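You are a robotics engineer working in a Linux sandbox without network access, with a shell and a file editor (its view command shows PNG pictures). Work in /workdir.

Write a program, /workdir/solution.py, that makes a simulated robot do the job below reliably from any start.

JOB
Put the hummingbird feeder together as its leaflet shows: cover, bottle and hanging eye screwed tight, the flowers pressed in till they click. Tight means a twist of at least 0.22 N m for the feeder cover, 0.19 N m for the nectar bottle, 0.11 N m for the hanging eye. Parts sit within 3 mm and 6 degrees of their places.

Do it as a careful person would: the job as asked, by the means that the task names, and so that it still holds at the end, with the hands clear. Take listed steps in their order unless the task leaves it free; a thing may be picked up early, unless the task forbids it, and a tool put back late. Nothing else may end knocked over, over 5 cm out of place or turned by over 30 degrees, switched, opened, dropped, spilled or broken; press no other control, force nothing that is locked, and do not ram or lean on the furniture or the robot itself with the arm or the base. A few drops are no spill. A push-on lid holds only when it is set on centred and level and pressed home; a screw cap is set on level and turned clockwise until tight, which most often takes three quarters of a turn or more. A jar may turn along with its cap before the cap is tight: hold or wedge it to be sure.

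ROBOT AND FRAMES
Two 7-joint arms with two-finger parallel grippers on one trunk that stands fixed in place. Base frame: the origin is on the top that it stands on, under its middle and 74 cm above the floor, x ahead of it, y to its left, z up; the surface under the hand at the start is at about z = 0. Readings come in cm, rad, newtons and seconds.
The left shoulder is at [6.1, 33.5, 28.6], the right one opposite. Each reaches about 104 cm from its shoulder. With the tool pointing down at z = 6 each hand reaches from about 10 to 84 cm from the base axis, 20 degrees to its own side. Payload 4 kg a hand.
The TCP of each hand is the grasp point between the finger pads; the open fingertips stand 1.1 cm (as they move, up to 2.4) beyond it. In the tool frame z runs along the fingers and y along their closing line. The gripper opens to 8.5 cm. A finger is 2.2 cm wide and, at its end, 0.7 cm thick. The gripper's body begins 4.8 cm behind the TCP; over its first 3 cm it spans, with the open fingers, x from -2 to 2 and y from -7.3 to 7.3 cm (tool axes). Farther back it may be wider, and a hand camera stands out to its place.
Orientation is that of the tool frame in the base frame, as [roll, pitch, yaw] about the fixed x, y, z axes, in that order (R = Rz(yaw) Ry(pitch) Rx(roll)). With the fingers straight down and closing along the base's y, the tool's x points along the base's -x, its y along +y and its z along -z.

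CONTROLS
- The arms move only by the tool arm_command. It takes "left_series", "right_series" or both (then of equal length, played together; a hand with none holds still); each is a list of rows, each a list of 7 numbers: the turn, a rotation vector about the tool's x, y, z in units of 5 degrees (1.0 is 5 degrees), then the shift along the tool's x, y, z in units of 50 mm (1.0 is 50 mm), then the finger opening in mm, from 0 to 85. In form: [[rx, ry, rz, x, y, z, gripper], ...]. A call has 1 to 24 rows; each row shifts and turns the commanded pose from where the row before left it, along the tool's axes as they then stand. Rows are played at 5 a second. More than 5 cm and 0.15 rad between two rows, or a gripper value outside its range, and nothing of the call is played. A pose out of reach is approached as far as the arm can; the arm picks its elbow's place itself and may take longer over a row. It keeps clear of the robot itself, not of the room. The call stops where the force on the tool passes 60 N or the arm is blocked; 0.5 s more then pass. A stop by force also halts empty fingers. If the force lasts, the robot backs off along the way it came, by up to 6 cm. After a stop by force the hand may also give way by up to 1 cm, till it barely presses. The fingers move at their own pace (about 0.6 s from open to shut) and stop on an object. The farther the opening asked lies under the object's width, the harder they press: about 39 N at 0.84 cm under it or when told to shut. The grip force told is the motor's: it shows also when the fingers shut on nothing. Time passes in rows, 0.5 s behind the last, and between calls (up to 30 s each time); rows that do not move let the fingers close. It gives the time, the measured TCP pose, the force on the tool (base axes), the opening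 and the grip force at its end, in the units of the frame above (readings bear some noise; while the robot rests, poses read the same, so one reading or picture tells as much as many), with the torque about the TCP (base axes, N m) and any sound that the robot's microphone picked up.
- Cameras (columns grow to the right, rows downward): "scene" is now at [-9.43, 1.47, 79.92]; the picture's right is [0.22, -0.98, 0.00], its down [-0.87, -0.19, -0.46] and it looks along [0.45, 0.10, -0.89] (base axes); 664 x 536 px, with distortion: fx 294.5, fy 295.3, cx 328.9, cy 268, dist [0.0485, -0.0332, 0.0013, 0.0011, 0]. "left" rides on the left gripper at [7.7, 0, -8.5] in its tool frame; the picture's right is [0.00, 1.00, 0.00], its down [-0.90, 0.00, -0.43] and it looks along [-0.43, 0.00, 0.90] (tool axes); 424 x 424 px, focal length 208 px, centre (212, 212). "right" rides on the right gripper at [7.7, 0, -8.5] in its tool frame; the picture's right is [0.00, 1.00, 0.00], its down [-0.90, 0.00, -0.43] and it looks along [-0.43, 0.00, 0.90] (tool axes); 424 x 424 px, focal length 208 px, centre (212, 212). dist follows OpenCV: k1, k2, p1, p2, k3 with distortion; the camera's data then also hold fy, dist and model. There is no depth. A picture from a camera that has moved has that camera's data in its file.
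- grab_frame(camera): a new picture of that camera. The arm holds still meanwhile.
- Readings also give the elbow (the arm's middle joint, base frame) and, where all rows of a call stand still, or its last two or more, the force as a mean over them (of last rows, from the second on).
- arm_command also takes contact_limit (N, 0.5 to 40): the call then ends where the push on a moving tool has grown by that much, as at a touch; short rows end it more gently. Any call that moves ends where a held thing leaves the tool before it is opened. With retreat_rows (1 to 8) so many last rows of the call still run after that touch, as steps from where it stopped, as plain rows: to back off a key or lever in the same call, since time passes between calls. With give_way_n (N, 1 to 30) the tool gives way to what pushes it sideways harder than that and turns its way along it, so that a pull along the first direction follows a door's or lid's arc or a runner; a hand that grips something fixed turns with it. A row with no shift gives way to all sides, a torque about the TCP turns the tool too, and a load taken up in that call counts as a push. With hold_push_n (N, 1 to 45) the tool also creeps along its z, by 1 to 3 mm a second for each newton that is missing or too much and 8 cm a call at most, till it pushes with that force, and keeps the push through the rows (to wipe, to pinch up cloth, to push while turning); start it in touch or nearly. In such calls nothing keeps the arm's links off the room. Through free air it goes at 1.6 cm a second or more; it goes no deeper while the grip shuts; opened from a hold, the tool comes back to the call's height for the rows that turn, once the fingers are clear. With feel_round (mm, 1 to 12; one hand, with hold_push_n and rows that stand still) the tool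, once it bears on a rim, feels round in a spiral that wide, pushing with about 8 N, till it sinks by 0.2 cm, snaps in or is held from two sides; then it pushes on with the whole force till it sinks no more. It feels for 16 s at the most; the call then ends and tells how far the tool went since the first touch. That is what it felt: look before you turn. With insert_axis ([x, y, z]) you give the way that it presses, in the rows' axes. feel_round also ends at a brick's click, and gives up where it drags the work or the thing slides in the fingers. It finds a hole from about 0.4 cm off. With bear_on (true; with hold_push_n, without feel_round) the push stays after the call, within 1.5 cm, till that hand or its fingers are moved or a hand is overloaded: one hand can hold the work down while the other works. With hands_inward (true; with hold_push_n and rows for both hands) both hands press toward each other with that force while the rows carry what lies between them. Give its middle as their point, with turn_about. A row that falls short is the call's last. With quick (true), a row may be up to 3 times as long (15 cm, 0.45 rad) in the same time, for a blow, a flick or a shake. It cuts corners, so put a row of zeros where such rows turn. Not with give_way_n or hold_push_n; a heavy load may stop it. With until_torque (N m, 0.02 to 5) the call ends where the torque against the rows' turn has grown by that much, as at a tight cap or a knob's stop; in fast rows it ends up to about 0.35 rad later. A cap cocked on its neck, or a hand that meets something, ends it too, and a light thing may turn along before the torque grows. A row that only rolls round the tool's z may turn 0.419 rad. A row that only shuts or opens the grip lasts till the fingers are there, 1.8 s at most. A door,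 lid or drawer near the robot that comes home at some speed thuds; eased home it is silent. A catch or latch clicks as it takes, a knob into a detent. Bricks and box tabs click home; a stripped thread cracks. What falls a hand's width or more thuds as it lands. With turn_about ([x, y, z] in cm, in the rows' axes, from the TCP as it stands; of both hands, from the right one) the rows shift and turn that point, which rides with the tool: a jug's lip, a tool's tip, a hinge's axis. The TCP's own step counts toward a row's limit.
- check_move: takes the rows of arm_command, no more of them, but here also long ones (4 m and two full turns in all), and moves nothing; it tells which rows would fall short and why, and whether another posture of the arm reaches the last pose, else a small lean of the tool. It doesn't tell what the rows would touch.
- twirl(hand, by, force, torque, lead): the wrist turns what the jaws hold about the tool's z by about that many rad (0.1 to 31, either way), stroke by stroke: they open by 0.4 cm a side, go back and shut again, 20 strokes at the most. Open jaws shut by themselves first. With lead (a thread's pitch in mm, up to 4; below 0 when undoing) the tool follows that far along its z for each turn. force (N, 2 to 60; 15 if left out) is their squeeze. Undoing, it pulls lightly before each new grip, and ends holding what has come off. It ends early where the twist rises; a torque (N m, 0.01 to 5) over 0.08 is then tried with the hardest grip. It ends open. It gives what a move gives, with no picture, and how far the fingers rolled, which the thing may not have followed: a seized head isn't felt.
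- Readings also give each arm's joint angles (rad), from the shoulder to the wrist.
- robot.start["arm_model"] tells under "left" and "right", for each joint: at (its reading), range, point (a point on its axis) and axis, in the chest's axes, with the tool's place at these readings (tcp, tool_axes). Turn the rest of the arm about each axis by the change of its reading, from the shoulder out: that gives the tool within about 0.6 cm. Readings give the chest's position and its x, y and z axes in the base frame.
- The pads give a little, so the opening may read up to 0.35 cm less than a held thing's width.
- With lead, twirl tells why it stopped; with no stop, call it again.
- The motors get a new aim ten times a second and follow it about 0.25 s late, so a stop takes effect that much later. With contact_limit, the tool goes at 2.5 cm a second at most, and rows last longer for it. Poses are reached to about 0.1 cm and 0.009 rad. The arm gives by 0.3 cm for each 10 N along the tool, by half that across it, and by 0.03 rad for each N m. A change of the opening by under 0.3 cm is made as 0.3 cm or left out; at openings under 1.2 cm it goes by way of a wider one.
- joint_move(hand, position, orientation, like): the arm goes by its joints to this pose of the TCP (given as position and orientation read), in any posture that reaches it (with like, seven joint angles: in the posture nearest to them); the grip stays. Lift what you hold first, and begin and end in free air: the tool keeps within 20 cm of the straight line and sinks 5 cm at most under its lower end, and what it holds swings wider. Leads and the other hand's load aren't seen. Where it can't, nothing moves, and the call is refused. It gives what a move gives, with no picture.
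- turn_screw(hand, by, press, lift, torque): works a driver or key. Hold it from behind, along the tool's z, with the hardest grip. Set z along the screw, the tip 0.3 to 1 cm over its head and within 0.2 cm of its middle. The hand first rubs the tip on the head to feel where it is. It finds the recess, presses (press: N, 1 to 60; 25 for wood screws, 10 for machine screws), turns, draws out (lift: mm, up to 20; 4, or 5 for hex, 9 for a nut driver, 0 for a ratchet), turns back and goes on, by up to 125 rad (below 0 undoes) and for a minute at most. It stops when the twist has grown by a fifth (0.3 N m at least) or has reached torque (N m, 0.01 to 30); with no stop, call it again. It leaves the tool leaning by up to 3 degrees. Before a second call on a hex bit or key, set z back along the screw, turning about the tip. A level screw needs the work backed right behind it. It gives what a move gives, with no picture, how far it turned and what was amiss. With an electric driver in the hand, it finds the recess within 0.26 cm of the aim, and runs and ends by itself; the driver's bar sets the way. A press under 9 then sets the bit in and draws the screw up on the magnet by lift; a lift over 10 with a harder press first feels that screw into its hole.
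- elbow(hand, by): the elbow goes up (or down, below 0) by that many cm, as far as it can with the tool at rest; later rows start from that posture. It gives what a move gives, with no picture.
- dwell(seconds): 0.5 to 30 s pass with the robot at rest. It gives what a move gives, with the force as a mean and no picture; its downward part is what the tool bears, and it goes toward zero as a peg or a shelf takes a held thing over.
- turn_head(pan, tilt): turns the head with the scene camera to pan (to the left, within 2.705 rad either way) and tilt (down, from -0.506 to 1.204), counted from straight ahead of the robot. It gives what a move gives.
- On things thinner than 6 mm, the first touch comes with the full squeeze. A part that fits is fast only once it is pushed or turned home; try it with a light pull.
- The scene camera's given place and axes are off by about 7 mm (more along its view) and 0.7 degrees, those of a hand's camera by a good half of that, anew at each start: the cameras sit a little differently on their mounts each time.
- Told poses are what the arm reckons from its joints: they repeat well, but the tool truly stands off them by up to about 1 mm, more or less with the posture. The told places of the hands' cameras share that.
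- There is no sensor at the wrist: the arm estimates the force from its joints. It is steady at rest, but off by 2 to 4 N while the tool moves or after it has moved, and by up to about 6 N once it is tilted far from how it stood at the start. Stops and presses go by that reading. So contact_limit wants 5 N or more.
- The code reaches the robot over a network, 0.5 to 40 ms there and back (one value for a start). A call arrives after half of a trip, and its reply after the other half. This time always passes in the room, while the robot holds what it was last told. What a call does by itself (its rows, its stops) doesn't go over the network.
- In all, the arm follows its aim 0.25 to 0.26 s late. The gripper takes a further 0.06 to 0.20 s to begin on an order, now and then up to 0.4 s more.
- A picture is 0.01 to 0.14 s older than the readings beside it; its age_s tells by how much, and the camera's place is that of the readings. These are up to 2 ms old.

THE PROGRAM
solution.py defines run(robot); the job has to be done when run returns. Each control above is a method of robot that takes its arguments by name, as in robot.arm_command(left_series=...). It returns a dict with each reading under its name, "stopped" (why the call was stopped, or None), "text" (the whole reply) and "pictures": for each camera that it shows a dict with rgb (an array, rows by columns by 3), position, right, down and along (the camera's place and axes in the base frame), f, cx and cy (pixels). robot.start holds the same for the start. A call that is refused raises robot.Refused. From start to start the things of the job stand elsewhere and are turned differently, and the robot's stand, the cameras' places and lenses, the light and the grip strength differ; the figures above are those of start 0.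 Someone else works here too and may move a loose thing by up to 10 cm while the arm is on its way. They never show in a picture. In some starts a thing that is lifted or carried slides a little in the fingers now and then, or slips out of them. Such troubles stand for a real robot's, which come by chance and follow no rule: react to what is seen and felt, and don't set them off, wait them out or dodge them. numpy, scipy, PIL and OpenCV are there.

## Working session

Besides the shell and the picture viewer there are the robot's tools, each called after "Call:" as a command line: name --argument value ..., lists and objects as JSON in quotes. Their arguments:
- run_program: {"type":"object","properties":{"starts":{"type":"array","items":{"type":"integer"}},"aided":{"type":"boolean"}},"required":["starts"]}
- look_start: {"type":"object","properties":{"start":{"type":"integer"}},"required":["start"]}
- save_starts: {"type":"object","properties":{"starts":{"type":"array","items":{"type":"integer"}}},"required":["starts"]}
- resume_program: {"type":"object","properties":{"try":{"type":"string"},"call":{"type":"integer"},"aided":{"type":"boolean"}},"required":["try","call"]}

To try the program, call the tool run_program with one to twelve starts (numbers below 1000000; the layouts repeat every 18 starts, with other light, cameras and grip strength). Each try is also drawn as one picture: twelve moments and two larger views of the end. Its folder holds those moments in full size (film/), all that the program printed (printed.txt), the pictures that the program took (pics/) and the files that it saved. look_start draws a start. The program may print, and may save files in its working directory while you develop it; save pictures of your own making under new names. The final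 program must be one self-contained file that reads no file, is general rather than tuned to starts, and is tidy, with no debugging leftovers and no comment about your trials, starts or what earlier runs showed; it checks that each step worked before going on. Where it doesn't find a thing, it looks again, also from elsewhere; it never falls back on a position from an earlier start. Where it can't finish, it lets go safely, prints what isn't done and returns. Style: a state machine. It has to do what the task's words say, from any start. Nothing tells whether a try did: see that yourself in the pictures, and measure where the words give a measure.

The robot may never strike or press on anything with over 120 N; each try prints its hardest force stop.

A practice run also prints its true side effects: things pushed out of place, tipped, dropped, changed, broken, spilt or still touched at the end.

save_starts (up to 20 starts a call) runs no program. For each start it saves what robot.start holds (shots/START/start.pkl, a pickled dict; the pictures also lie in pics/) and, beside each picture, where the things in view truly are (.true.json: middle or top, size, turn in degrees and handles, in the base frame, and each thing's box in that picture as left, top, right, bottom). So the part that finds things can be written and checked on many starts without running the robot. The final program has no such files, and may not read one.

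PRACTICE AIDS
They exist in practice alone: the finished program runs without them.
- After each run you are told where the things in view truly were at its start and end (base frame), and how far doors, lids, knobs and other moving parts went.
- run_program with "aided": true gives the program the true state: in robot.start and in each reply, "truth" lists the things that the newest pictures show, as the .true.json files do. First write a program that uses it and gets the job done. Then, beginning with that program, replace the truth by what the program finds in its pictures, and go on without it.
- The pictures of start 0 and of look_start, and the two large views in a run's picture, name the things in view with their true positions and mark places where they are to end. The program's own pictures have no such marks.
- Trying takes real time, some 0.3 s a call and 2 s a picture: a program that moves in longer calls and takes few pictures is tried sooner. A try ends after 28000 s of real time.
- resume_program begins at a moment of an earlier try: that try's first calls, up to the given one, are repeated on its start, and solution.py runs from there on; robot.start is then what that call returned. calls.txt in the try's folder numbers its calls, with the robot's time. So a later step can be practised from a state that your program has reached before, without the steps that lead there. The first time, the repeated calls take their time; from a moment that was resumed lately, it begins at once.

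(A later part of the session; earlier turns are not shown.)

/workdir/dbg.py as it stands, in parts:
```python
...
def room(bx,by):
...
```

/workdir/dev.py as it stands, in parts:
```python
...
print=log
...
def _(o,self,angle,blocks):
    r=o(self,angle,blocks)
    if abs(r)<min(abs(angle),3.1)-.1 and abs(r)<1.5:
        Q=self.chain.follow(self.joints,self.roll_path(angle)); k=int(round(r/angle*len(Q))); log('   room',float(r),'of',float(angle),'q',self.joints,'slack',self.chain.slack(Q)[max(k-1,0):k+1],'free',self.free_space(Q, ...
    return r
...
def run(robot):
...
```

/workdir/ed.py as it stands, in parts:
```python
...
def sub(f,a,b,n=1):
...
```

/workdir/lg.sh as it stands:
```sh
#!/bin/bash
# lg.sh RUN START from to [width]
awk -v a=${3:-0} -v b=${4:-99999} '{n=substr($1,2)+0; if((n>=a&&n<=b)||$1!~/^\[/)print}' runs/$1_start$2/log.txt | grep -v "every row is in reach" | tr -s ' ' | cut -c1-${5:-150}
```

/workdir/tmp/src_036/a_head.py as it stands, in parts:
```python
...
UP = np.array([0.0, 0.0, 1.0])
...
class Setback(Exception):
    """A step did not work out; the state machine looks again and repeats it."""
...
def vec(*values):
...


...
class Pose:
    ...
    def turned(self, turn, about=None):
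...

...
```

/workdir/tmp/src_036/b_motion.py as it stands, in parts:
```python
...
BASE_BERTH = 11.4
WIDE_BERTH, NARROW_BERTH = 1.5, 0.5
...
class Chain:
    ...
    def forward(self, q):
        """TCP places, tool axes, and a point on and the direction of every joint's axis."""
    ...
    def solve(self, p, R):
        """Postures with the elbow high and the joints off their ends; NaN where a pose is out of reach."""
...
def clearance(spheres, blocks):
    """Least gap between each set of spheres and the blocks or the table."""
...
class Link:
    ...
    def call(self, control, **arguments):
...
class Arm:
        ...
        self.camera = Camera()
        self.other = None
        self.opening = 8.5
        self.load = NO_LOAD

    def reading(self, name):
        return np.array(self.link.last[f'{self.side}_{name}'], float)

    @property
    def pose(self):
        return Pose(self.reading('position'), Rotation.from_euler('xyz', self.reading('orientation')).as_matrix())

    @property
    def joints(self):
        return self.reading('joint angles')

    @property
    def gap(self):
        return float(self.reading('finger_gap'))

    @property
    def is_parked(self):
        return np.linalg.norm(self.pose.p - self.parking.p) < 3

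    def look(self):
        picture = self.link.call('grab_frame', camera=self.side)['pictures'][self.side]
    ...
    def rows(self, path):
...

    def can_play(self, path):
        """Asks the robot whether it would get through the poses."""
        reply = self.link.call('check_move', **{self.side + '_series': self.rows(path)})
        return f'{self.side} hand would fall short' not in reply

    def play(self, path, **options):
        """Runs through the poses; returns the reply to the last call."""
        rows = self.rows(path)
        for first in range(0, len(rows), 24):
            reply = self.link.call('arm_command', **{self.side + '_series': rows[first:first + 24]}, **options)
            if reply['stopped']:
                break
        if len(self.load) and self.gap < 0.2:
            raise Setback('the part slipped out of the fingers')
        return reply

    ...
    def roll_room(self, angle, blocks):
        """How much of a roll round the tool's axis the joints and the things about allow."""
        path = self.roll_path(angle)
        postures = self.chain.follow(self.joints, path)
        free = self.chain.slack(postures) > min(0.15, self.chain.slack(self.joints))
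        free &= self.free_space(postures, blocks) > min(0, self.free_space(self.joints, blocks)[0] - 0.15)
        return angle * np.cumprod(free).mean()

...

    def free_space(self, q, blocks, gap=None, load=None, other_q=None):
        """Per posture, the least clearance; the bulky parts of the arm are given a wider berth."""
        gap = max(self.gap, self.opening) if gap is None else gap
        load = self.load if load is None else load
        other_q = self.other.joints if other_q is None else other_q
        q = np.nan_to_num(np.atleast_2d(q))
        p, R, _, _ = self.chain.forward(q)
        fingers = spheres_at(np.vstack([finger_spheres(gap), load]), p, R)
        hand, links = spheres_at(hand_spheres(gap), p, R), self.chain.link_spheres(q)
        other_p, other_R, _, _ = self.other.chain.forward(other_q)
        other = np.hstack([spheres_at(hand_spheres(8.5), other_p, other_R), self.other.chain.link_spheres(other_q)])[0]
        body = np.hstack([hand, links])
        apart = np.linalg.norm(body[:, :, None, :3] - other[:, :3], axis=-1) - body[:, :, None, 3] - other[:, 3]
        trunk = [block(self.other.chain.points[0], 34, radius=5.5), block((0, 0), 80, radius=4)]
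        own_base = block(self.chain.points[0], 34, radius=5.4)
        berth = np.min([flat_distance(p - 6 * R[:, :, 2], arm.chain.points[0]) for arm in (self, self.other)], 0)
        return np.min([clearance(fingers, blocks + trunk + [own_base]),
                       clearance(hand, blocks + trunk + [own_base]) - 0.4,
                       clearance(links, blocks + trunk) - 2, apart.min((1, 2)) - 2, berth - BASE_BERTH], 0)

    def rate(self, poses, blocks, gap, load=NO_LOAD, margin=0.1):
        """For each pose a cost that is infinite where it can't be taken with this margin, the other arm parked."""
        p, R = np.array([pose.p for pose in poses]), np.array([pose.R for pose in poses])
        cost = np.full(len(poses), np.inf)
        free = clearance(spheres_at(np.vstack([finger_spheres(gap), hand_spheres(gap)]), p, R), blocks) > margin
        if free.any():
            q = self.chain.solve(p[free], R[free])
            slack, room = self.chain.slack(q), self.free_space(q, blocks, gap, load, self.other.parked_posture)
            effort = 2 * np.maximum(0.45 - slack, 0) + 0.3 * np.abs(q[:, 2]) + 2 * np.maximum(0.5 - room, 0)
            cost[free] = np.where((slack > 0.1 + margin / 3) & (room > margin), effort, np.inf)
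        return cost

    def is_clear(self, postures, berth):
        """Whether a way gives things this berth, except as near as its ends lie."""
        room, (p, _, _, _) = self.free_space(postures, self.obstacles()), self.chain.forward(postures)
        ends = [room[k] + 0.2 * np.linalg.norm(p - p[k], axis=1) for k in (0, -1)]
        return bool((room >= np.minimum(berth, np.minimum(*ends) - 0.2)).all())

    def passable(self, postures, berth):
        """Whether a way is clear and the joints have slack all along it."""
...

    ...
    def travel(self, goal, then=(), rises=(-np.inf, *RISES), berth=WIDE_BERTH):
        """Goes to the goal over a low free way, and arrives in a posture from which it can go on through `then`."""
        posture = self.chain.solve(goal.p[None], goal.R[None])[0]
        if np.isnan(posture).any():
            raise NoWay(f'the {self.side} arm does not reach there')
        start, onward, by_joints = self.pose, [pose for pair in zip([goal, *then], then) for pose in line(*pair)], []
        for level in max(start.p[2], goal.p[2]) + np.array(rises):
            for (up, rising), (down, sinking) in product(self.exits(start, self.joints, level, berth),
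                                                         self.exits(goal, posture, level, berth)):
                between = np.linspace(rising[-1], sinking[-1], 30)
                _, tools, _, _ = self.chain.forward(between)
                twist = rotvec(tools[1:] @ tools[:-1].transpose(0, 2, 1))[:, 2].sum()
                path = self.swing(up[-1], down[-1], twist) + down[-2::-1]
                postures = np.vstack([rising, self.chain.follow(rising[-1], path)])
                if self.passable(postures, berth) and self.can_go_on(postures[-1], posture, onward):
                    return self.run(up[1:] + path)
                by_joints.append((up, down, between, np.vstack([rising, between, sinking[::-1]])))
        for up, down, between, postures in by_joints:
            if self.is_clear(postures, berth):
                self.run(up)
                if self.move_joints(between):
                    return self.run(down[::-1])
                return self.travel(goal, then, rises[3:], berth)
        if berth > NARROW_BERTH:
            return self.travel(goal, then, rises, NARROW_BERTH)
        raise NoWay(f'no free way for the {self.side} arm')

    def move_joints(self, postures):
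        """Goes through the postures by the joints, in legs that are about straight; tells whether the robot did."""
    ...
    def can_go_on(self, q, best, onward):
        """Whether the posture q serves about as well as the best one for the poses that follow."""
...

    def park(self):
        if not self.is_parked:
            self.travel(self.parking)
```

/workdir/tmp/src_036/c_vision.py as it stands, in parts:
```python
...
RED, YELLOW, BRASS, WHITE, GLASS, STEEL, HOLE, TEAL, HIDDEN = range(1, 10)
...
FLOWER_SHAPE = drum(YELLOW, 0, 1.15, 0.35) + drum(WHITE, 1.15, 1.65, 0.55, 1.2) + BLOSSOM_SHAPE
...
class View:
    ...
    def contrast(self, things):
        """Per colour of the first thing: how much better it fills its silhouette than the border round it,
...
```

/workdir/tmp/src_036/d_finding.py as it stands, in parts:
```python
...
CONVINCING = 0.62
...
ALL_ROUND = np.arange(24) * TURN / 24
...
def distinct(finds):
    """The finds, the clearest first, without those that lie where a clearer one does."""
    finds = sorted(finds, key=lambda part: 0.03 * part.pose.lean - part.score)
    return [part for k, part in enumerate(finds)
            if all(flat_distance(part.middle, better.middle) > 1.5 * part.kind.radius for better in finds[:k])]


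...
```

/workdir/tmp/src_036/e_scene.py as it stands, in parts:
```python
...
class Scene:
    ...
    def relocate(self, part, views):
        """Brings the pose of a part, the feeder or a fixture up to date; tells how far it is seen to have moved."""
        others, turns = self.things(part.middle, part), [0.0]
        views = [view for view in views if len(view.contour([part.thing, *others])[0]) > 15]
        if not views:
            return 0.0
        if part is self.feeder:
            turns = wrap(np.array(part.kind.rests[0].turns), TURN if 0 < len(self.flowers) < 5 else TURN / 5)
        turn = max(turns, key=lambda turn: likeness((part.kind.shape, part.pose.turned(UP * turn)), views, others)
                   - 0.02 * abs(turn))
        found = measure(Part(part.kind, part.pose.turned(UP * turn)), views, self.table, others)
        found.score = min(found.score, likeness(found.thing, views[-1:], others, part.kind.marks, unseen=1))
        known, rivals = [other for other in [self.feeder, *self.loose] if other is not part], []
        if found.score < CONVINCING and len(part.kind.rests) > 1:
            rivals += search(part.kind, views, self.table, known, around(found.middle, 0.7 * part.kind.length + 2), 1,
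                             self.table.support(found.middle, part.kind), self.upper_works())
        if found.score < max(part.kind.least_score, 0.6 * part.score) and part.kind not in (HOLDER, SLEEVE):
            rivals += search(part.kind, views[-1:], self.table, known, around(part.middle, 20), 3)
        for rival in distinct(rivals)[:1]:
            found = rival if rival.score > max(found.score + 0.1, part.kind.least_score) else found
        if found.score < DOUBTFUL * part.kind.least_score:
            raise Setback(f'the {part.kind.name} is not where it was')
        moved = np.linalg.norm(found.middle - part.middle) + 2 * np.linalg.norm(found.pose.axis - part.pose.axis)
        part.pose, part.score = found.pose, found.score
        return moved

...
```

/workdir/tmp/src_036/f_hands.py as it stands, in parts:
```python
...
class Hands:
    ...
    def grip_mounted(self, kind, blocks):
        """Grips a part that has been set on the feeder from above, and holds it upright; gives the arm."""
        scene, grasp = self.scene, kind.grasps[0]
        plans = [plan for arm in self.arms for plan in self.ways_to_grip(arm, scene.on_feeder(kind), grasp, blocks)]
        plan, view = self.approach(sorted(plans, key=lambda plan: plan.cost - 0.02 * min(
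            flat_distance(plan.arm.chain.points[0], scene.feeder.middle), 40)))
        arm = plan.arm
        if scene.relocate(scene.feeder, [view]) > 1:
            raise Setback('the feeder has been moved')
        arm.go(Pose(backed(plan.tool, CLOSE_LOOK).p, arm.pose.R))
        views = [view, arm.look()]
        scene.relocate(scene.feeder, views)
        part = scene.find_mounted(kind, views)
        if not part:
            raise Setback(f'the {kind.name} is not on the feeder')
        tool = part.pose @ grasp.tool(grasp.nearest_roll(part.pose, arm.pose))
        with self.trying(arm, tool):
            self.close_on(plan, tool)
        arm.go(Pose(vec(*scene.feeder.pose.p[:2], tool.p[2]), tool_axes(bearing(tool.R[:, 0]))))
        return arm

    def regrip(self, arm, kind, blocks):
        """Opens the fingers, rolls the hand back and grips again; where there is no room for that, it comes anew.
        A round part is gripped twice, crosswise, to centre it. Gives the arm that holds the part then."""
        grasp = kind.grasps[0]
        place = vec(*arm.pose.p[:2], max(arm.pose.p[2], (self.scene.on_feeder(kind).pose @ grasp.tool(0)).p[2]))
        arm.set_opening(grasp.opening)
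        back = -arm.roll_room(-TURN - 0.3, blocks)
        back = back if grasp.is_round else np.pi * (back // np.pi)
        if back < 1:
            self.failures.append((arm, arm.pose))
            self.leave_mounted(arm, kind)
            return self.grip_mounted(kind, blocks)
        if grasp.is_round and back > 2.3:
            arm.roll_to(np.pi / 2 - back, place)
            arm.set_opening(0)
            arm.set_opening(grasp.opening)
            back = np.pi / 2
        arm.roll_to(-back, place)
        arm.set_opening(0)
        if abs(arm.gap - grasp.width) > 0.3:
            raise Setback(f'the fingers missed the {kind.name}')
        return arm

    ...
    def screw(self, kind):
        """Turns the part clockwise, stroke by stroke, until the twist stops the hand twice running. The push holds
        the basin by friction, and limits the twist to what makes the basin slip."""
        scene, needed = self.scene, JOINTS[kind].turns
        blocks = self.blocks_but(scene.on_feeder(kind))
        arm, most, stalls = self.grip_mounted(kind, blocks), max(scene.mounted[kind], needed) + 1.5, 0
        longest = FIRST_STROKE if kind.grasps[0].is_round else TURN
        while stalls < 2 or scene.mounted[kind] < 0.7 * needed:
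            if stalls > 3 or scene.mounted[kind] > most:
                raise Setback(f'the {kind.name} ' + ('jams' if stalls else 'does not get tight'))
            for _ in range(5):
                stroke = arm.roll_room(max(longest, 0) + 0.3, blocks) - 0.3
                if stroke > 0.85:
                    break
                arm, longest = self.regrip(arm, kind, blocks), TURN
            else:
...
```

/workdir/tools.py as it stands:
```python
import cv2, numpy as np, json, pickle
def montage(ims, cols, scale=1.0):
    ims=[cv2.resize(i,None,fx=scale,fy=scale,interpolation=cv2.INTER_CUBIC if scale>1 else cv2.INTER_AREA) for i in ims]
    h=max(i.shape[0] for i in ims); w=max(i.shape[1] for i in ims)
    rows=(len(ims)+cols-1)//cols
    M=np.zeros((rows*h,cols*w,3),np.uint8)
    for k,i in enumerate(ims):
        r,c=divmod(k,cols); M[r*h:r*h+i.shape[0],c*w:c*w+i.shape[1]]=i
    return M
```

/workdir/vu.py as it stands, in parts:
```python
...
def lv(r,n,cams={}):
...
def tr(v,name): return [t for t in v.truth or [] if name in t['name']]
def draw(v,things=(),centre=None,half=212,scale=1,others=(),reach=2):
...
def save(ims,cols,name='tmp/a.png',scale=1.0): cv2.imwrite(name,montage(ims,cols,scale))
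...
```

```bash
cd /workdir && ./lg.sh 036 84 205 330 170 | grep -v "stock" | head -70; cat bf.py
```

```text
[211 385s] ! heard: snap
[211 385s] pressed [0.03] at [ 0.02 -0.04 0.03] tool z [-0. -0. -1.]
[213 387s] step: press the flowers in
[213 387s] seen flower [12.37 24.12 2.62] lean 148 ERR [ 0.27 -0.48 1.42] t0 moved 0.00 score 0.69
[217 397s] plan right flower tilt -0.30 h 1.98 cost 0.82 tool z [-0.17 0.25 -0.96] to feeder
[217 397s] seen flower [16.78 32.47 2.1 ] lean 0 ERR [-0.02 -0.03 0. ] t0 moved 0.16 score 0.52
[219 398s] seen flower [16.77 32.47 2.1 ] lean 0 ERR [-0.03 -0.03 0. ] t0 moved 0.02 score 0.57
[227 406s] gap 2.44
[229 407s] held flower [16.77 32.42 6.27] lean 0 ERR [-0.03 0.02 0.07] t0 ch [ 0.03 0. -0. ] 0.3d TRUE [ 0.92 -0.01 2.81]
[232 410s] held flower [25.42 12.38 9.5 ] lean 1 ERR [ 0.02 -0.02 0.1 ] t0 ch [0.03 0.06 0. ] 0.3d TRUE [0.91 0.05 2.86]
[232 410s] seen feeder [26.42 8.29 2.58] lean 1 ERR [ 0.02 -0.11 -0.02] t0 moved 0.11 score 0.66
[234 411s] held flower [25.24 12.43 7.4 ] lean 0 ERR [-0.06 -0.07 -0. ] t1 ch [ 0.02 -0.03 -0.01] 0.1d TRUE [ 0.92 -0.06 2.75]
[234 411s] seen feeder [26.42 8.3 2.55] lean 1 ERR [ 0.02 -0.1 -0.05] t0 moved 0.03 score 0.64
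[237 418s] ! heard: snap
[237 418s] push 16 rows 10 d [ 0.02 -0.03 -0.13] F [-1.5 -5.1 16.9] Tz -0.05 
[238 418s] pressed [0.26] at [ 0.06 -0.01 0.14] tool z [-0.21 0.2 -0.96]
[240 421s] step: press the flowers in
[240 421s] seen flower [12.37 24.12 2.62] lean 148 ERR [ 0.27 -0.48 1.42] t0 moved 0.00 score 0.69
[243 446s] plan right flower tilt 2.35 h 0.40 cost 7.07 tool z [-0.31 -0.29 -0.91] to spot
[243 446s] seen flower [12.03 24.45 1.2 ] lean 0 ERR [-0.07 -0.15 0. ] t0 moved 5.35 score 0.65
[243 446s] seen flower [12.03 24.45 1.2 ] lean 0 ERR [-0.07 -0.15 0. ] t0 moved 0.00 score 0.65
[246 452s] plan right flower tilt -0.30 h 1.98 cost 0.87 tool z [-0.27 0.12 -0.96] to feeder
[246 452s] seen flower [12.09 24.54 1.2 ] lean 0 ERR [-0.01 -0.06 0. ] t0 moved 0.11 score 0.53
[248 453s] seen flower [12.34 24.43 2.38] lean 142 ERR [ 0.24 -0.17 1.18] t0 moved 4.99 score 0.68
[248 453s] seen flower [12.34 24.43 2.38] lean 142 ERR [ 0.24 -0.17 1.18] t0 moved 0.00 score 0.68
[256 495s] plan left flower tilt 2.35 h 0.40 cost 7.58 tool z [-0.16 0.85 -0.5 ] to spot
[256 495s] seen flower [12.25 24.57 1.2 ] lean 0 ERR [ 0.15 -0.03 0. ] t0 moved 4.97 score 0.59
[256 495s] seen flower [12.25 24.57 1.2 ] lean 0 ERR [ 0.15 -0.03 0. ] t0 moved 0.00 score 0.59
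[262 519s] plan right flower tilt -0.30 h 1.98 cost 1.16 tool z [-0.24 0.18 -0.96] to feeder
[262 519s] seen flower [11.76 24.83 1.55] lean 145 ERR [-0.34 0.23 0.35] t0 moved 4.48 score 0.67
[262 519s] seen flower [11.76 24.83 1.55] lean 145 ERR [-0.34 0.23 0.35] t0 moved 0.00 score 0.67
[268 559s] plan left flower tilt 2.35 h 0.40 cost 7.70 tool z [-0.02 0.87 -0.5 ] to spot
[268 559s] seen flower [12.22 24.6 1.2 ] lean 0 ERR [ 0.12 -0. 0. ] t0 moved 4.45 score 0.57
[268 559s] seen flower [12.22 24.6 1.2 ] lean 0 ERR [ 0.12 -0. 0. ] t0 moved 0.00 score 0.57
[274 583s] plan right flower tilt -0.30 h 1.98 cost 1.16 tool z [-0.24 0.17 -0.96] to feeder
[274 583s] seen flower [11.75 24.8 1.56] lean 145 ERR [-0.35 0.2 0.36] t0 moved 4.44 score 0.67
[274 583s] seen flower [11.75 24.8 1.56] lean 145 ERR [-0.35 0.2 0.36] t0 moved 0.00 score 0.67
[279 617s] plan left flower tilt -2.35 h 0.40 cost 8.18 tool z [-0.12 0.89 -0.44] to spot
[279 617s] seen flower [11.99 24.95 1.61] lean 132 ERR [-0.11 0.35 0.41] t0 moved 1.26 score 0.63
[279 617s] setback: the flower does not come into a useful grip
[279 617s] step: recover
[281 619s] step: look the table over
[308 704s] seen feeder [26.47 8.25 2.59] lean 0 ERR [ 0.07 -0.15 -0.01] t0 moved 0.04 score 0.70
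[308 704s] on feeder bottle [26.47 8.44 13.83] lean 1 ERR [-15.93 32.44 4.53] t0 share 0.02
[308 704s] read ['perch ring', 'feeder cover'] {4: True, 0: True, 1: True}
[308 704s] step: press the flowers in
[308 704s] seen flower [12.15 24.47 1.21] lean 0 ERR [ 0.05 -0.13 0.01] t0 moved 0.00 score 0.48
[313 720s] plan right flower tilt -0.30 h 1.98 cost 0.80 tool z [-0.29 0.07 -0.96] to feeder
[313 720s] seen flower [11.7 24.69 1.57] lean 144 ERR [-0.4 0.09 0.37] t0 moved 4.41 score 0.63
[313 720s] seen flower [11.7 24.69 1.57] lean 144 ERR [-0.4 0.09 0.37] t0 moved 0.00 score 0.63
[316 724s] plan right flower tilt 0.00 h 1.98 cost 0.34 tool z [-0. 0. -1.] to feeder
[316 724s] seen flower [18.12 26.01 2.1 ] lean 0 ERR [ 0.02 -0.09 0. ] t0 moved 0.08 score 0.59
[318 725s] seen flower [18.13 26.01 2.1 ] lean 0 ERR [ 0.03 -0.09 -0. ] t0 moved 0.01 score 0.64
[320 728s] gap 2.39
[322 730s] held flower [18.14 26.04 6.28] lean 0 ERR [ 0.04 -0.06 0.08] t0 ch [0.01 0.06 0. ] 0.0d TRUE [-0.05 0.02 2.83]
[325 733s] held flower [19.29 11.18 10.34] lean 0 ERR [-0.01 -0.12 0.04] t0 ch [-0.01 -0.01 -0. ] 0.0d TRUE [-0.03 -0.07 2.79]
[325 733s] seen feeder [26.42 8.29 2.6 ] lean 0 ERR [ 0.02 -0.11 -0. ] t0 moved 0.06 score 0.59
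[327 734s] held flower [22.15 8.49 7.44] lean 0 ERR [ 0.05 -0.11 0.04] t0 ch [-0. -0.02 -0. ] 0.0d TRUE [-0.08 -0.05 2.79]
[327 734s] seen feeder [26.43 8.28 2.58] lean 0 ERR [ 0.03 -0.12 -0.02] t0 moved 0.02 score 0.63
[330 740s] ! heard: snap
[330 740s] push 16 rows 10 d [ 0.02 0. -0.14] F [-1.5 -4.2 17.3] Tz 0.18 
# benchmark of relocate on the views taken before each grasp: python3 bf.py name RUN...
from vu import *
import re
name=sys.argv[1]; kind=[k for n,k in KINDS.items() if name in n][0]; tot=bad=0; E=[]
for r in [os.path.basename(d) for p in sys.argv[2:] for d in sorted(glob.glob('runs/'+p+'*'))]:
    if not os.path.exists(rd(r)+'/log.txt'): continue
    L=open(rd(r)+'/log.txt').read().split('\n')
    for i,l in enumerate(L):
        if ' plan ' not in l or name not in l.split(' tilt')[0] or l.strip().endswith('to'): continue
        S=[x for x in L[i+1:i+4] if 'seen '+name in x][:2]
        if not S or 'ERR' not in S[0]: continue
        ns=[int(x[1:].split()[0]) for x in S]; s=scene_of(r,ns[0]); vs=[lv(r,n) for n in ns]
        mid=vec(*re.search(r'\] +seen \w+ \[(.*?)\]',S[0]).group(1).split()); lean=np.radians(float(re.search(r'lean (\d+)',S[0]).group(1)))
        T=[t for v in vs for t in tr(v,name)]
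        if not T: continue
        t=min(T,key=lambda t:np.linalg.norm(mid-t['centre'])); others=[p for p in s.loose if p.kind is kind]
        if others: s.loose.remove(min(others,key=lambda p:np.linalg.norm(p.middle-mid)))
        P=[Pose(mid-R[:,2]*kind.length/2,R) for R in (rot(UP*a)@rot([lean,0,0]) for a in (ALL_ROUND if lean>.1 or kind is EYE else [0]))]
        p=Part(kind,max(P,key=lambda q:likeness((kind.shape,q),vs)),.55); s.loose.append(p); out=''; t0=time.time()
        for k in range(len(vs)):
            try: m=s.relocate(p,vs[:k+1])
            except Setback as e: out+=' LOST'; break
            e=p.middle-t['centre']; out+=' | e %.2f lean %.0f sc %.2f'%(np.linalg.norm(e),np.degrees(p.pose.lean),p.score)
        old=np.linalg.norm(vec(*re.search(r'ERR \[(.*?)\]',S[-1]).group(1).split())); tot+=1; E.append((old,np.linalg.norm(e)))
        if 'LOST' in out or np.linalg.norm(e)>.3 or abs(np.degrees(p.pose.lean)-t['tilt'])>6 or old>.3: bad+=1; print(r,ns,'true',t['tilt'],'old %.2f'%old,out,'%.0fs'%(time.time()-t0),flush=True)
print(tot,bad,np.median(E,0))
```

```bash
cd /workdir && cat > u33.py <<'E'
from vu import *
r='036_start84'; ims=[]
for n in (246,248,262,274,279,313):
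    v=lv(r,n); t=min(tr(v,'flower'),key=lambda t:np.linalg.norm(vec(*t['centre'])-[12,24.6,1]))
    P=Pose(vec(*t['centre'])-1.2*UP,np.eye(3)); c=vec(*t['centre'])
    im=draw(v,[],c,30,4); ims.append(im)
    print(n,v.contrast([(FLOWER_SHAPE,P)]))
    for col in (YELLOW,WHITE):
        w=copy(v); w.raw=np.repeat((v.colours[col]*255).astype(np.uint8)[...,None],3,2); ims.append(draw(w,[(FLOWER_SHAPE,P)],c,30,4))
save(ims,6)
E
python3 u33.py
```

```text
246 {2: (np.float64(0.5249817146816187), np.int64(143)), 4: (np.float64(0.7762505232420385), np.int64(518))}
248 {2: (np.float64(0.5967008484771325), np.int64(232)), 4: (np.float64(0.665925715679309), np.int64(779))}
262 {2: (np.float64(0.5044641529333876), np.int64(137)), 4: (np.float64(0.8271497613241693), np.int64(493))}
274 {2: (np.float64(0.5147560513611381), np.int64(136)), 4: (np.float64(0.7779212799565546), np.int64(494))}
279 {2: (np.float64(0.5393531886014071), np.int64(166)), 4: (np.float64(0.7438326411492835), np.int64(438))}
313 {2: (np.float64(0.5239658796473553), np.int64(137)), 4: (np.float64(0.7571007117782671), np.int64(505))}
```

View /workdir/tmp/a.png

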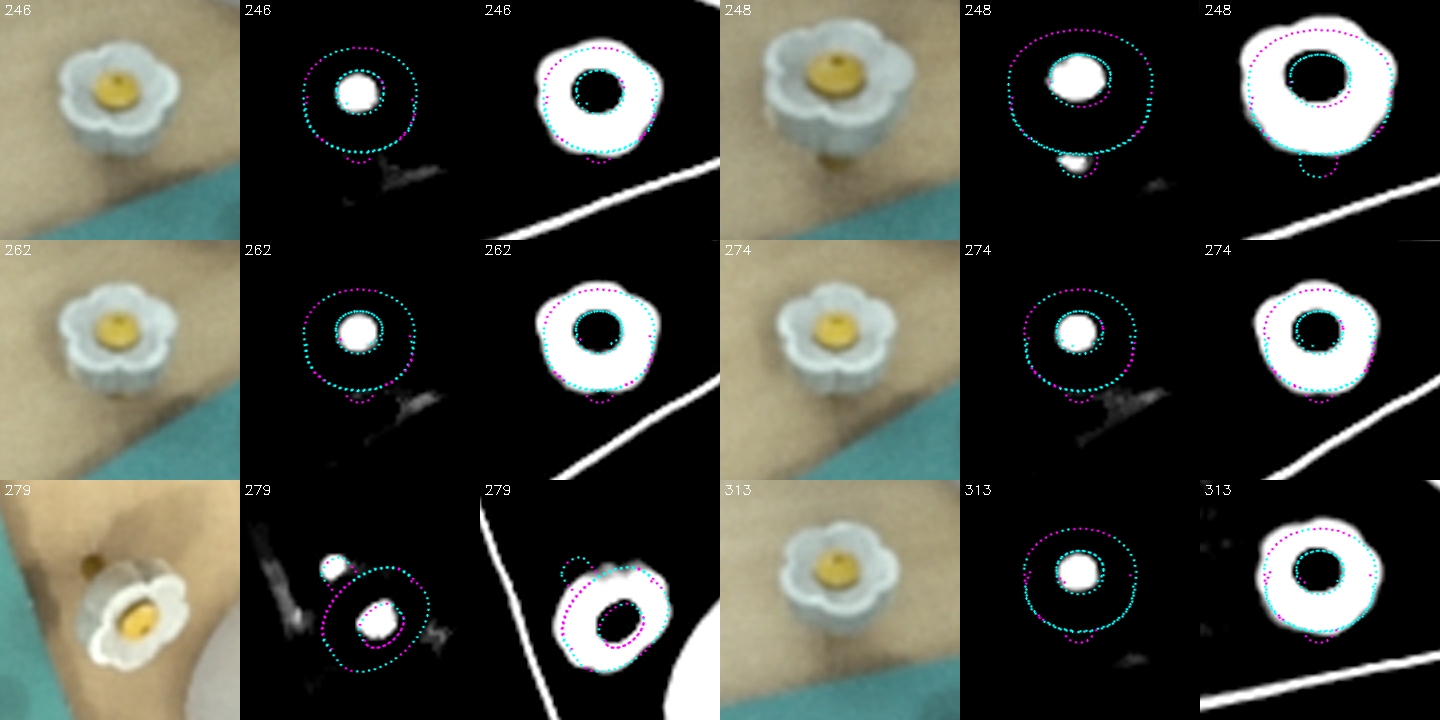

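```bash
cd /workdir && cat ed.py && cat > e.py <<'E'
from ed import *
sub(D,'''    @property
    def thing(self):
        return self.kind.shape, self.pose
''','''    @property
    def credit(self):
        """The score, less something if the part would lie tipped, and more if it would have to lean on a thing."""
        askew = min(abs(rest.lean - self.pose.lean) for rest in self.kind.rests) > 0.3
        return self.score * (0.8 if askew else 1) - 0.03 * self.pose.lean

    @property
    def thing(self):
        return self.kind.shape, self.pose
''')
sub(D,"key=lambda part: 0.03 * part.pose.lean - part.score)","key=lambda part: -part.credit)")
sub(E,"if found.score < CONVINCING and len","if found.credit < CONVINCING and len")
sub(E,"""            found = rival if rival.score > max(found.score + 0.1, part.kind.least_score) else found
""","""            found = rival if rival.credit > found.credit + 0.1 and rival.score > part.kind.least_score else found
""")
# motion
sub(B,'''        reply = self.link.call('check_move', **{self.side + '_series': self.rows(path)})
''','''        rows = self.rows(path[::-int(np.ceil(len(path) / 24))][::-1])
        reply = self.link.call('check_move', **{self.side + '_series': rows})
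''')
sub(B,"""            if reply['stopped']:
                break
        if len(self.load)""","""            if reply['stopped'] or 'hand out of reach' in reply['text']:
                break
        if len(self.load)""")
sub(B,'''        free &= self.free_space(postures, blocks) > min(0, self.free_space(self.joints, blocks)[0] - 0.15)
''','''        free &= (self.gaps(postures, blocks) > np.minimum(0, self.gaps(self.joints, blocks) - 0.15)).all(0)
''')
sub(B,'''    def free_space(self, q, blocks, gap=None, load=None, other_q=None):
        """Per posture, the least clearance; the bulky parts of the arm are given a wider berth."""
''','''    def gaps(self, q, blocks, gap=None, load=None, other_q=None):
        """Per posture, how clear the fingers, the hand and the links are of things, and the arm of the other arm
        and of both bases; the bulky parts are given a wider berth."""
''')
sub(B,'''        return np.min([clearance(fingers, blocks + trunk + [own_base]),
                       clearance(hand, blocks + trunk + [own_base]) - 0.4,
                       clearance(links, blocks + trunk) - 2, apart.min((1, 2)) - 2, berth - BASE_BERTH], 0)
''','''        return np.array([clearance(fingers, blocks + trunk + [own_base]),
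                         clearance(hand, blocks + trunk + [own_base]) - 0.4,
                         clearance(links, blocks + trunk) - 2, apart.min((1, 2)) - 2, berth - BASE_BERTH])
''')
sub(B,"self.free_space(q, blocks, gap, load, self.other.parked_posture)","self.gaps(q, blocks, gap, load, self.other.parked_posture).min(0)")
sub(B,'''        room, (p, _, _, _) = self.free_space(postures, self.obstacles()), self.chain.forward(postures)
        ends = [room[k] + 0.2 * np.linalg.norm(p - p[k], axis=1) for k in (0, -1)]
''','''        room, (p, _, _, _) = self.gaps(postures, self.obstacles()), self.chain.forward(postures)
        ends = [room[:, [k]] + 0.2 * np.linalg.norm(p - p[k], axis=1) for k in (0, -1)]
''')
sub(B,'''                if self.passable(postures, berth) and self.can_go_on(postures[-1], posture, onward):
                    return''','''                if (self.passable(postures, berth) and self.can_go_on(postures[-1], posture, onward)
                        and self.can_play(up[1:] + path)):
                    return''')
sub(B,"            if self.is_clear(postures, berth):\n                self.run(up)","            if self.is_clear(postures, berth) and self.can_play(up):\n                self.run(up)")
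sub(B,'''    def park(self):
''','''    def straighten(self):
        """Brings the elbow, which wanders as the tool rolls, back to its best place if the way is clear."""
        best = self.chain.solve(self.pose.p[None], self.pose.R[None])[0]
        between = np.linspace(self.joints, best, 10)
        if 0.3 < np.abs(best - self.joints).max() < 1.5 and self.is_clear(between, WIDE_BERTH):
            self.move_joints(between)

    def park(self):
''')
sub(F,'''            raise Setback('the feeder has been moved')
''','''            raise Setback('the feeder has been moved')
        arm.straighten()
''')
sub(F,'''            self.failures.append((arm, arm.pose))
            self.leave_mounted''','''            self.leave_mounted''')
s=open('dev.py').read().replace("self.free_space(Q,blocks)[max(k-1,0):k+1]","self.gaps(Q,blocks)[:,k]"); open('dev.py','w').write(s)
E
python3 e.py && grep -n free_space src/* *.py | head; for s in 75 76 84; do grep -n "plan.*hanging eye tilt 0.00 h 3.30\|push.*rows" runs/036_start$s/log.txt | tail -22 | cut -c1-100; echo; done
```

```text
A,B,C,D,E,F,G=['src/'+x for x in 'a_head.py b_motion.py c_vision.py d_finding.py e_scene.py f_hands.py g_job.py'.split()]
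def sub(f,a,b,n=1):
    s=open(f).read(); assert s.count(a)>=1,(f,a); assert n==0 or s.count(a)==n,(f,a,s.count(a)); open(f,'w').write(s.replace(a,b))
def cut(f,a,b,new):
    s=open(f).read(); i=s.index(a); j=s.index(b,i) if b else len(s); open(f,'w').write(s[:i]+new+s[j:])
e.py:30:sub(B,'''        free &= self.free_space(postures, blocks) > min(0, self.free_space(self.joints, blocks)[0] - 0.15)
e.py:33:sub(B,'''    def free_space(self, q, blocks, gap=None, load=None, other_q=None):
e.py:46:sub(B,"self.free_space(q, blocks, gap, load, self.other.parked_posture)","self.gaps(q, blocks, gap, load, self.other.parked_posture).min(0)")
e.py:47:sub(B,'''        room, (p, _, _, _) = self.free_space(postures, self.obstacles()), self.chain.forward(postures)
e.py:73:s=open('dev.py').read().replace("self.free_space(Q,blocks)[max(k-1,0):k+1]","self.gaps(Q,blocks)[:,k]"); open('dev.py','w').write(s)
nw.py:5:goal=Pose(*d['goal']); print('q',a.joints,'slack',a.chain.slack(a.joints),'room',a.free_space(a.joints,d['blocks']),'other',a.other.pose.p,'R',a.pose.R[:,0],a.pose.axis)
nw.py:6:post=a.chain.solve(goal.p[None],goal.R[None])[0]; print('goal q',post,'room',a.free_space(post,d['blocks']))
nw.py:11:        room=self.free_space(P,self.obstacles()); sl=self.chain.slack(P); p=self.chain.forward(np.nan_to_num(P))[0]
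solution.py:382:        free &= self.free_space(postures, blocks) > min(0, self.free_space(self.joints, blocks)[0] - 0.15)
solution.py:387:    def free_space(self, q, blocks, gap=None, load=None, other_q=None):
239:[500 875s]    push 11.39  rows 12 d [ 0.1  -0.07 -0.17] F [-2.3  4.6 12.9] Tz -0.05 
240:[510 889s]    push 14.54  rows 13 d [ 0.01 -0.03 -0.09] F [-1.6  0.4 -1.1] Tz -0.07 stopped in r
241:[512 891s]    push 14.40  rows 10 d [ 0.05 -0.1  -0.16] F [-2.2 -0.8 -1.6] Tz -0.05 stopped in r
277:[581 1001s]   plan left hanging eye tilt 0.00 h 3.30 cost 0.08 tool z [ 0.    0.01 -1.  ] to
282:[594 1018s]    push 8.00  rows 11 d [-0.07  0.01 -0.11] F [-5.   0.8  9.4] Tz -0.04 
283:[600 1032s]    push 8.00  rows 12 d [ 0.03 -0.03 -0.07] F [-3.4  0.4  7.8] Tz 0.03 
284:[606 1045s]    push 8.00  rows 12 d [-0.01 -0.05 -0.05] F [-2.1  0.9  7.9] Tz -0.10 
286:[615 1055s]   plan left hanging eye tilt 0.00 h 3.30 cost 0.04 tool z [ 0.    0.01 -1.  ] to
291:[633 1080s]    push 8.00  rows 13 d [-0.16 -0.01 -0.06] F [-5.7 -0.6  6.9] Tz -0.06 
292:[639 1094s]    push 8.00  rows 12 d [ 0.08 -0.03 -0.04] F [-1.7  1.   6.3] Tz -0.08 
294:[648 1105s]   plan left hanging eye tilt 0.00 h 3.30 cost 0.02 tool z [-0. -0. -1.] to
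299:[665 1128s]    push 8.00  rows 13 d [-0.03 -0.02 -0.03] F [-1.7  2.9  6.6] Tz -0.03 
300:[671 1141s]    push 8.00  rows 12 d [ 0.09 -0.01 -0.02] F [-0.6 -0.3  8.3] Tz 0.07 
301:[677 1154s]    push 8.00  rows 13 d [-0.02 -0.02 -0.05] F [-2.3  3.5  8.9] Tz -0.01 
302:[683 1166s]    push 8.00  rows 12 d [ 0.02 -0.05 -0.05] F [-1.4  2.3  6.2] Tz -0.07 
304:[692 1177s]   plan left hanging eye tilt 0.00 h 3.30 cost 0.02 tool z [-0. -0. -1.] to
309:[707 1199s]    push 8.00  rows 13 d [-0.12  0.   -0.08] F [-4.3  1.3  8.3] Tz -0.02 
310:[713 1212s]    push 8.00  rows 12 d [ 0.12 -0.05 -0.08] F [0.8 2.2 8.5] Tz -0.03 
312:[722 1223s]   plan left hanging eye tilt 0.00 h 3.30 cost 0.02 tool z [-0. -0. -1.] to
317:[738 1246s]    push 10.42  rows 13 d [-0.01 -0.04 -0.03] F [-3.8  3.1 10.3] Tz -0.01 
318:[744 1256s]    push 13.28  rows 12 d [-0.02 -0.03 -0.01] F [-1.1  1.7 -0.1] Tz -0.13 stopped in 
319:[746 1258s]    push 13.37  rows 9 d [ 0.02  0.03 -0.03] F [-2.2  1.5 -1.1] Tz 0.03 stopped in ro

156:[354 571s]    push 9.41  rows 22 d [ 0.    0.   -0.28] F [ 0.4 -2.5  7.5] Tz 0.21 
157:[364 591s]    push 15.12  rows 22 d [ 0.    0.08 -0.21] F [-0.5 -0.3  0.3] Tz 0.17 stopped in ro
158:[366 593s]    push 15.14  rows 13 d [ 0.05 -0.02 -0.12] F [ 0.7 -1.9 -0.7] Tz 0.06 stopped in ro
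194:[441 705s]   plan left hanging eye tilt 0.00 h 3.30 cost 0.10 tool z [-0.01  0.   -1.  ] to
199:[452 726s]    push 8.00  rows 21 d [-0.03 -0.01 -0.1 ] F [-2.6  0.5  7.5] Tz -0.08 
200:[458 739s]    push 8.00  rows 12 d [ 0.1   0.01 -0.04] F [1.1 3.9 6.9] Tz -0.06 
202:[467 750s]   plan left hanging eye tilt 0.00 h 3.30 cost 0.02 tool z [ 0. -0. -1.] to
207:[484 773s]    push 8.00  rows 13 d [ 0.   -0.02 -0.06] F [-0.8 -0.1  9.4] Tz -0.13 
208:[490 785s]    push 8.00  rows 12 d [ 0.04  0.   -0.07] F [-0.9  0.   9.4] Tz -0.04 
210:[499 795s]   plan left hanging eye tilt 0.00 h 3.30 cost 0.02 tool z [-0. -0. -1.] to
215:[514 817s]    push 8.00  rows 13 d [ 0.05  0.   -0.04] F [ 3.1 -1.4  7.5] Tz -0.01 
216:[520 829s]    push 8.00  rows 12 d [-0.07 -0.02 -0.05] F [-1.2 -0.3  4.1] Tz -0.01 
218:[529 839s]   plan left hanging eye tilt 0.00 h 3.30 cost 0.01 tool z [-0. -0. -1.] to
223:[548 865s]    push 8.00  rows 13 d [ 0.21  0.05 -0.07] F [ 4.2 -1.   8.2] Tz 0.17 
224:[554 878s]    push 8.00  rows 12 d [ 0.   -0.03 -0.06] F [-1.2 -1.1  9.7] Tz 0.12 
226:[563 888s]   plan left hanging eye tilt 0.00 h 3.30 cost 0.01 tool z [-0. -0. -1.] to
231:[582 915s]    push 8.00  rows 13 d [ 0.11  0.01 -0.05] F [ 2.2 -3.4  8.3] Tz 0.07 
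232:[588 928s]    push 8.00  rows 12 d [-0.04 -0.01 -0.09] F [-2.3 -0.2  4.9] Tz 0.05 
234:[597 948s]   plan left hanging eye tilt 0.00 h 3.30 cost 0.11 tool z [-0. -0. -1.] to
239:[610 966s]    push 10.71  rows 14 d [ 0.2  -0.03 -0.08] F [ 1.2 -2.  11.6] Tz -0.03 
240:[616 976s]    push 13.57  rows 12 d [-0.02 -0.04 -0.01] F [0.  1.4 3.1] Tz -0.18 stopped in row 
241:[618 978s]    push 13.39  rows 9 d [ 0.07  0.01 -0.02] F [-1.4  0.   1.3] Tz -0.03 stopped in ro

220:[451 1004s]    push 15.39  rows 22 d [ 0.06 -0.01 -0.13] F [ 0.6 -2.1 -1.1] Tz 0.13 stopped in r
221:[453 1006s]    push 15.41  rows 14 d [-0.13  0.02 -0.04] F [-1.6 -0.8  0.4] Tz -0.10 stopped in 
257:[544 1138s]   plan left hanging eye tilt 0.00 h 3.30 cost 0.07 tool z [ 0.01  0.   -1.  ] to
262:[551 1151s]    push 8.00  rows 11 d [ 0.   -0.04 -0.03] F [-3.9  3.9  8.8] Tz 0.02 
263:[557 1164s]    push 8.00  rows 12 d [ 0.1  -0.01 -0.04] F [-2.2  3.6  8. ] Tz 0.09 
264:[563 1176s]    push 8.00  rows 13 d [ 0.05 -0.02 -0.07] F [-2.3  0.5  7.5] Tz 0.03 
265:[569 1189s]    push 8.00  rows 12 d [ 0.11 -0.06 -0.05] F [-1.5  5.   8.3] Tz -0.11 
267:[578 1200s]   plan left hanging eye tilt 0.00 h 3.30 cost 0.03 tool z [ 0.01 -0.   -1.  ] to
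272:[593 1222s]    push 8.00  rows 13 d [-0.09 -0.11 -0.02] F [-3.3  4.8  5.7] Tz -0.11 
273:[599 1235s]    push 8.00  rows 12 d [ 0.    0.08 -0.05] F [-1.1  2.9  8.6] Tz 0.14 
275:[608 1246s]   plan left hanging eye tilt 0.00 h 3.30 cost 0.04 tool z [ 0. -0. -1.] to
280:[623 1269s]    push 8.00  rows 13 d [-0.11 -0.04 -0.01] F [-4.6  1.7  5.2] Tz -0.18 
281:[629 1282s]    push 8.00  rows 12 d [ 0.07  0.01 -0.07] F [-1.   1.6  6.6] Tz 0.03 
283:[638 1292s]   plan left hanging eye tilt 0.00 h 3.30 cost 0.03 tool z [ 0. -0. -1.] to
288:[655 1316s]    push 8.00  rows 13 d [-0.05 -0.05 -0.05] F [-3.4  4.4  7.9] Tz -0.21 
289:[661 1328s]    push 8.00  rows 12 d [ 0.05 -0.02 -0.04] F [-0.6  2.2  4.3] Tz -0.02 
291:[670 1339s]   plan left hanging eye tilt 0.00 h 3.30 cost 0.03 tool z [ 0. -0. -1.] to
296:[685 1362s]    push 8.00  rows 13 d [-0.19 -0.04 -0.01] F [-5.3  1.8  7.2] Tz -0.05 
297:[691 1374s]    push 10.42  rows 12 d [-0.04 -0.05 -0.02] F [-4.5  4.3  9.5] Tz -0.01 
299:[700 1386s]   plan left hanging eye tilt 0.00 h 3.30 cost 0.03 tool z [ 0. -0. -1.] to
304:[716 1406s]    push 13.57  rows 13 d [ 0.18 -0.09 -0.02] F [-2.5  0.8  2. ] Tz -0.30 stopped in 
305:[718 1408s]    push 13.42  rows 9 d [0.29 0.02 0.01] F [-2.4  1.8 -0.2] Tz -0.16 stopped in row 
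```

```bash
cd /workdir && cat > e.py <<'E'
from ed import *
sub(F,'''            for _ in range(5):
                stroke = arm.roll_room(max(longest, 0) + 0.3, blocks) - 0.3
                if stroke > 0.85:
                    break
''','''            for regrips in range(5):
                stroke = arm.roll_room(max(longest, 0) + 0.3, blocks) - 0.3
                if stroke > 0.85:
                    break
                if regrips:
                    self.failures += [(arm, arm.pose.turned(UP * turn)) for turn in ALL_ROUND[::2]]
''')
E
python3 e.py; sed -i 's/a\.free_space(\([a-z.]*\),d\[.blocks.\])/a.gaps(\1,d["blocks"]).T/; s/self\.free_space(P,self.obstacles())/self.gaps(P,self.obstacles()).min(0)/' nw.py; ./lg.sh 036 75 45 135 190 | grep -v "stock" | head -40; echo; ./lg.sh 036 73 245 300 190 | grep -v "stock" | head -24
```

```text
[45 115s] step: put the perch ring over the basin
[45 115s] seen ring [37.57 29.43 1.4 ] lean 0 ERR [ 0.07 -0.07 0. ] t0 moved 0.00 score 0.81
[48 132s] plan right perch ring tilt 0.00 h 0.60 cost 0.37 tool z [ 0. 0. -1.] to feeder
[48 132s] seen ring [37.52 29.41 1.39] lean 0 ERR [ 0.02 -0.09 -0.01] t0 moved 0.06 score 0.82
[50 134s] seen ring [37.64 21. 1.37] lean 0 ERR [ 0.04 -0.1 -0.03] t0 moved 8.42 score 0.75
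[50 134s] seen ring [37.64 21. 1.37] lean 0 ERR [ 0.04 -0.1 -0.03] t0 moved 0.00 score 0.75
[53 138s] plan right perch ring tilt 0.00 h 0.60 cost 0.38 tool z [-0. -0. -1.] to feeder
[53 138s] seen ring [37.58 20.98 1.38] lean 0 ERR [-0.02 -0.12 -0.02] t0 moved 0.07 score 0.81
[55 140s] seen ring [37.6 20.99 1.36] lean 0 ERR [-0. -0.11 -0.04] t0 moved 0.04 score 0.77
[57 143s] gap 0.52
[59 144s] held ring [37.45 20.76 5.47] lean 0 ERR [-0.05 -0.04 -0.23] t0 ch [-0.23 0.11 0.03] 0.3d TRUE [-0.16 -8.04 2.11]
[62 148s] held ring [26.42 4.5 8.31] lean 2 ERR [-0.08 -0.1 -0.39] t4 ch [-0.01 -0.07 0.88] 1.5d TRUE [-0.14 -8.04 2.82]
[62 148s] seen feeder [26.46 8.48 2.59] lean 0 ERR [ 0.06 -0.02 -0.01] t0 moved 0.05 score 0.95
[64 150s] held ring [26.37 8.41 6.41] lean 0 ERR [-0.13 -0.09 -0.39] t3 ch [-0.01 -0.02 0. ] 0.2d TRUE [-0.17 -8.01 2.81]
[64 150s] seen feeder [26.47 8.47 2.6 ] lean 0 ERR [ 0.07 -0.03 -0. ] t0 moved 0.02 score 0.96
[69 158s] lowered [-0.27] at [-0.12 0.01 -0.27] tool z [-0.01 -0.02 -1. ]
[75 166s] seen feeder [26.64 8.44 2.62] lean 0 ERR [ 0.24 -0.06 0.02] t0 moved 0.17 score 0.23
[75 166s] on feeder ring [26.47 8.47 3.63] lean 8 ERR [-0.03 -0.03 -0.07] t8 share 0.90
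[75 166s] setback: the perch ring does not sit in its place
[75 166s] step: recover
[77 169s] step: look the table over
[98 214s] seen feeder [26.6 8.42 2.62] lean 0 ERR [ 0.2 -0.08 0.02] t0 moved 0.06 score 0.28
[98 214s] on feeder ring [26.52 8.5 3.62] lean 6 ERR [ 0.02 -0. -0.08] t8 share 0.88
[98 214s] on feeder cover [26.6 8.49 5.04] lean 1 ERR [10.7 23.89 2.44] t0 share 0.51
[98 214s] read ['perch ring'] {}
[98 214s] step: set the cover on
[98 214s] seen cover [ 15.98 -15.4 2.55] lean 0 ERR [ 0.08 -0. -0.05] t0 moved 0.00 score 0.73
[101 232s] plan left feeder cover tilt 0.00 h 2.60 cost 0.78 tool z [ 0. -0. -1.] to feeder
[101 232s] seen cover [ 15.93 -15.46 2.6 ] lean 0 ERR [ 0.03 -0.06 -0. ] t0 moved 0.09 score 0.80
[103 233s] seen cover [ 15.93 -15.44 2.59] lean 0 ERR [ 0.03 -0.04 -0.01] t0 moved 0.02 score 0.79
[111 241s] gap 4.19
[113 242s] held cover [ 15.9 -15.51 6.69] lean 0 ERR [ 0. -0.01 -0.01] t0 ch [-0.01 0.03 0.05] 0.3d TRUE [-0.01 0.02 2.34]
[116 245s] held cover [23.81 5.59 10.62] lean 0 ERR [ 0.01 -0.01 -0.08] t0 ch [-0.01 -0.01 0. ] 0.2d TRUE [-0.03 0.01 2.27]
[116 245s] seen feeder [26.58 8.58 2.61] lean 0 ERR [0.18 0.08 0.01] t0 moved 0.17 score 0.43
[118 246s] held cover [26.51 8.58 7.54] lean 0 ERR [ 0.01 -0.02 -0.06] t0 ch [-0.01 0.03 0.01] 0.3d TRUE [-0.05 0.03 2.3 ]
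[118 246s] seen feeder [26.54 8.52 2.63] lean 0 ERR [0.14 0.02 0.03] t0 moved 0.08 score 0.38
[125 253s] lowered [-0.09] at [-0.05 0.01 -0.09] tool z [-0. 0. -1.]
[127 255s] step: screw the cover tight
[134 276s] plan right feeder cover tilt 0.00 h 2.60 cost 0.26 tool z [ 0. 0. -1.] to
[134 276s] seen feeder [26.46 8.57 2.59] lean 0 ERR [ 0.06 -0.03 -0.01] t0 moved 0.11 score 0.72

[245 425s] held flower [39.43 18.22 11.97] lean 0 ERR [ 0.03 -0.08 -0.13] t1 ch [-0.01 -0.01 -0.01] 0.0d TRUE [-0.93 -0.02 2.67]
[245 425s] seen feeder [31.44 23.32 2.59] lean 0 ERR [-0.06 -0.08 -0.01] t0 moved 0.09 score 0.73
[247 427s] held flower [30.23 27.47 7.49] lean 0 ERR [ 0.03 -0.03 -0.11] t0 ch [ 0. -0. 0.] 0.1d TRUE [-0.98 -0.04 2.66]
[247 427s] seen feeder [31.42 23.33 2.57] lean 0 ERR [-0.08 -0.07 -0.03] t0 moved 0.03 score 0.72
[251 434s] ! heard: snap
[251 434s] push 16 rows 10 d [ 0.01 0.03 -0.12] F [-3.1 -7.4 17.4] Tz 0.22 
[252 434s] pressed [0.1] at [ 0.02 0.04 -0.02] tool z [-0.26 0.45 -0.85]
[255 438s] step: press the flowers in
[255 438s] seen flower [25.69 55.21 2.11] lean 0 ERR [ 0.09 -0.09 0.01] t0 moved 0.00 score 0.50
[260 453s] plan right flower tilt -0.80 h 1.98 cost 2.43 tool z [-0.13 0.71 -0.7 ] to feeder
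[260 453s] seen flower [25.67 55.45 2.1 ] lean 0 ERR [0.07 0.15 0. ] t0 moved 0.24 score 0.32
[262 454s] setback: the flower is not where it was
[262 454s] step: recover
[264 458s] step: look the table over
[290 528s] seen feeder [31.51 23.29 2.58] lean 1 ERR [ 0.11 -0.11 -0.02] t0 moved 0.05 score 0.76
[290 528s] on feeder bottle [31.61 23.32 13.87] lean 1 ERR [-26.79 28.82 11.07] t90 share 0.02
[290 528s] read ['perch ring', 'feeder cover'] {4: True, 2: True, 1: True}
[290 528s] step: press the flowers in
[290 528s] seen flower [25.65 55.17 2.1 ] lean 0 ERR [ 0.05 -0.13 0. ] t0 moved 0.00 score 0.47
[298 569s] plan right flower tilt 0.80 h 1.98 cost 2.97 tool z [-0.11 0.71 -0.7 ] to feeder
[298 569s] seen flower [25.62 55.26 2.1 ] lean 0 ERR [ 0.02 -0.04 0. ] t0 moved 0.10 score 0.49
[300 570s] seen flower [25.61 55.26 2.1 ] lean 0 ERR [ 0.01 -0.04 0. ] t0 moved 0.01 score 0.56
```

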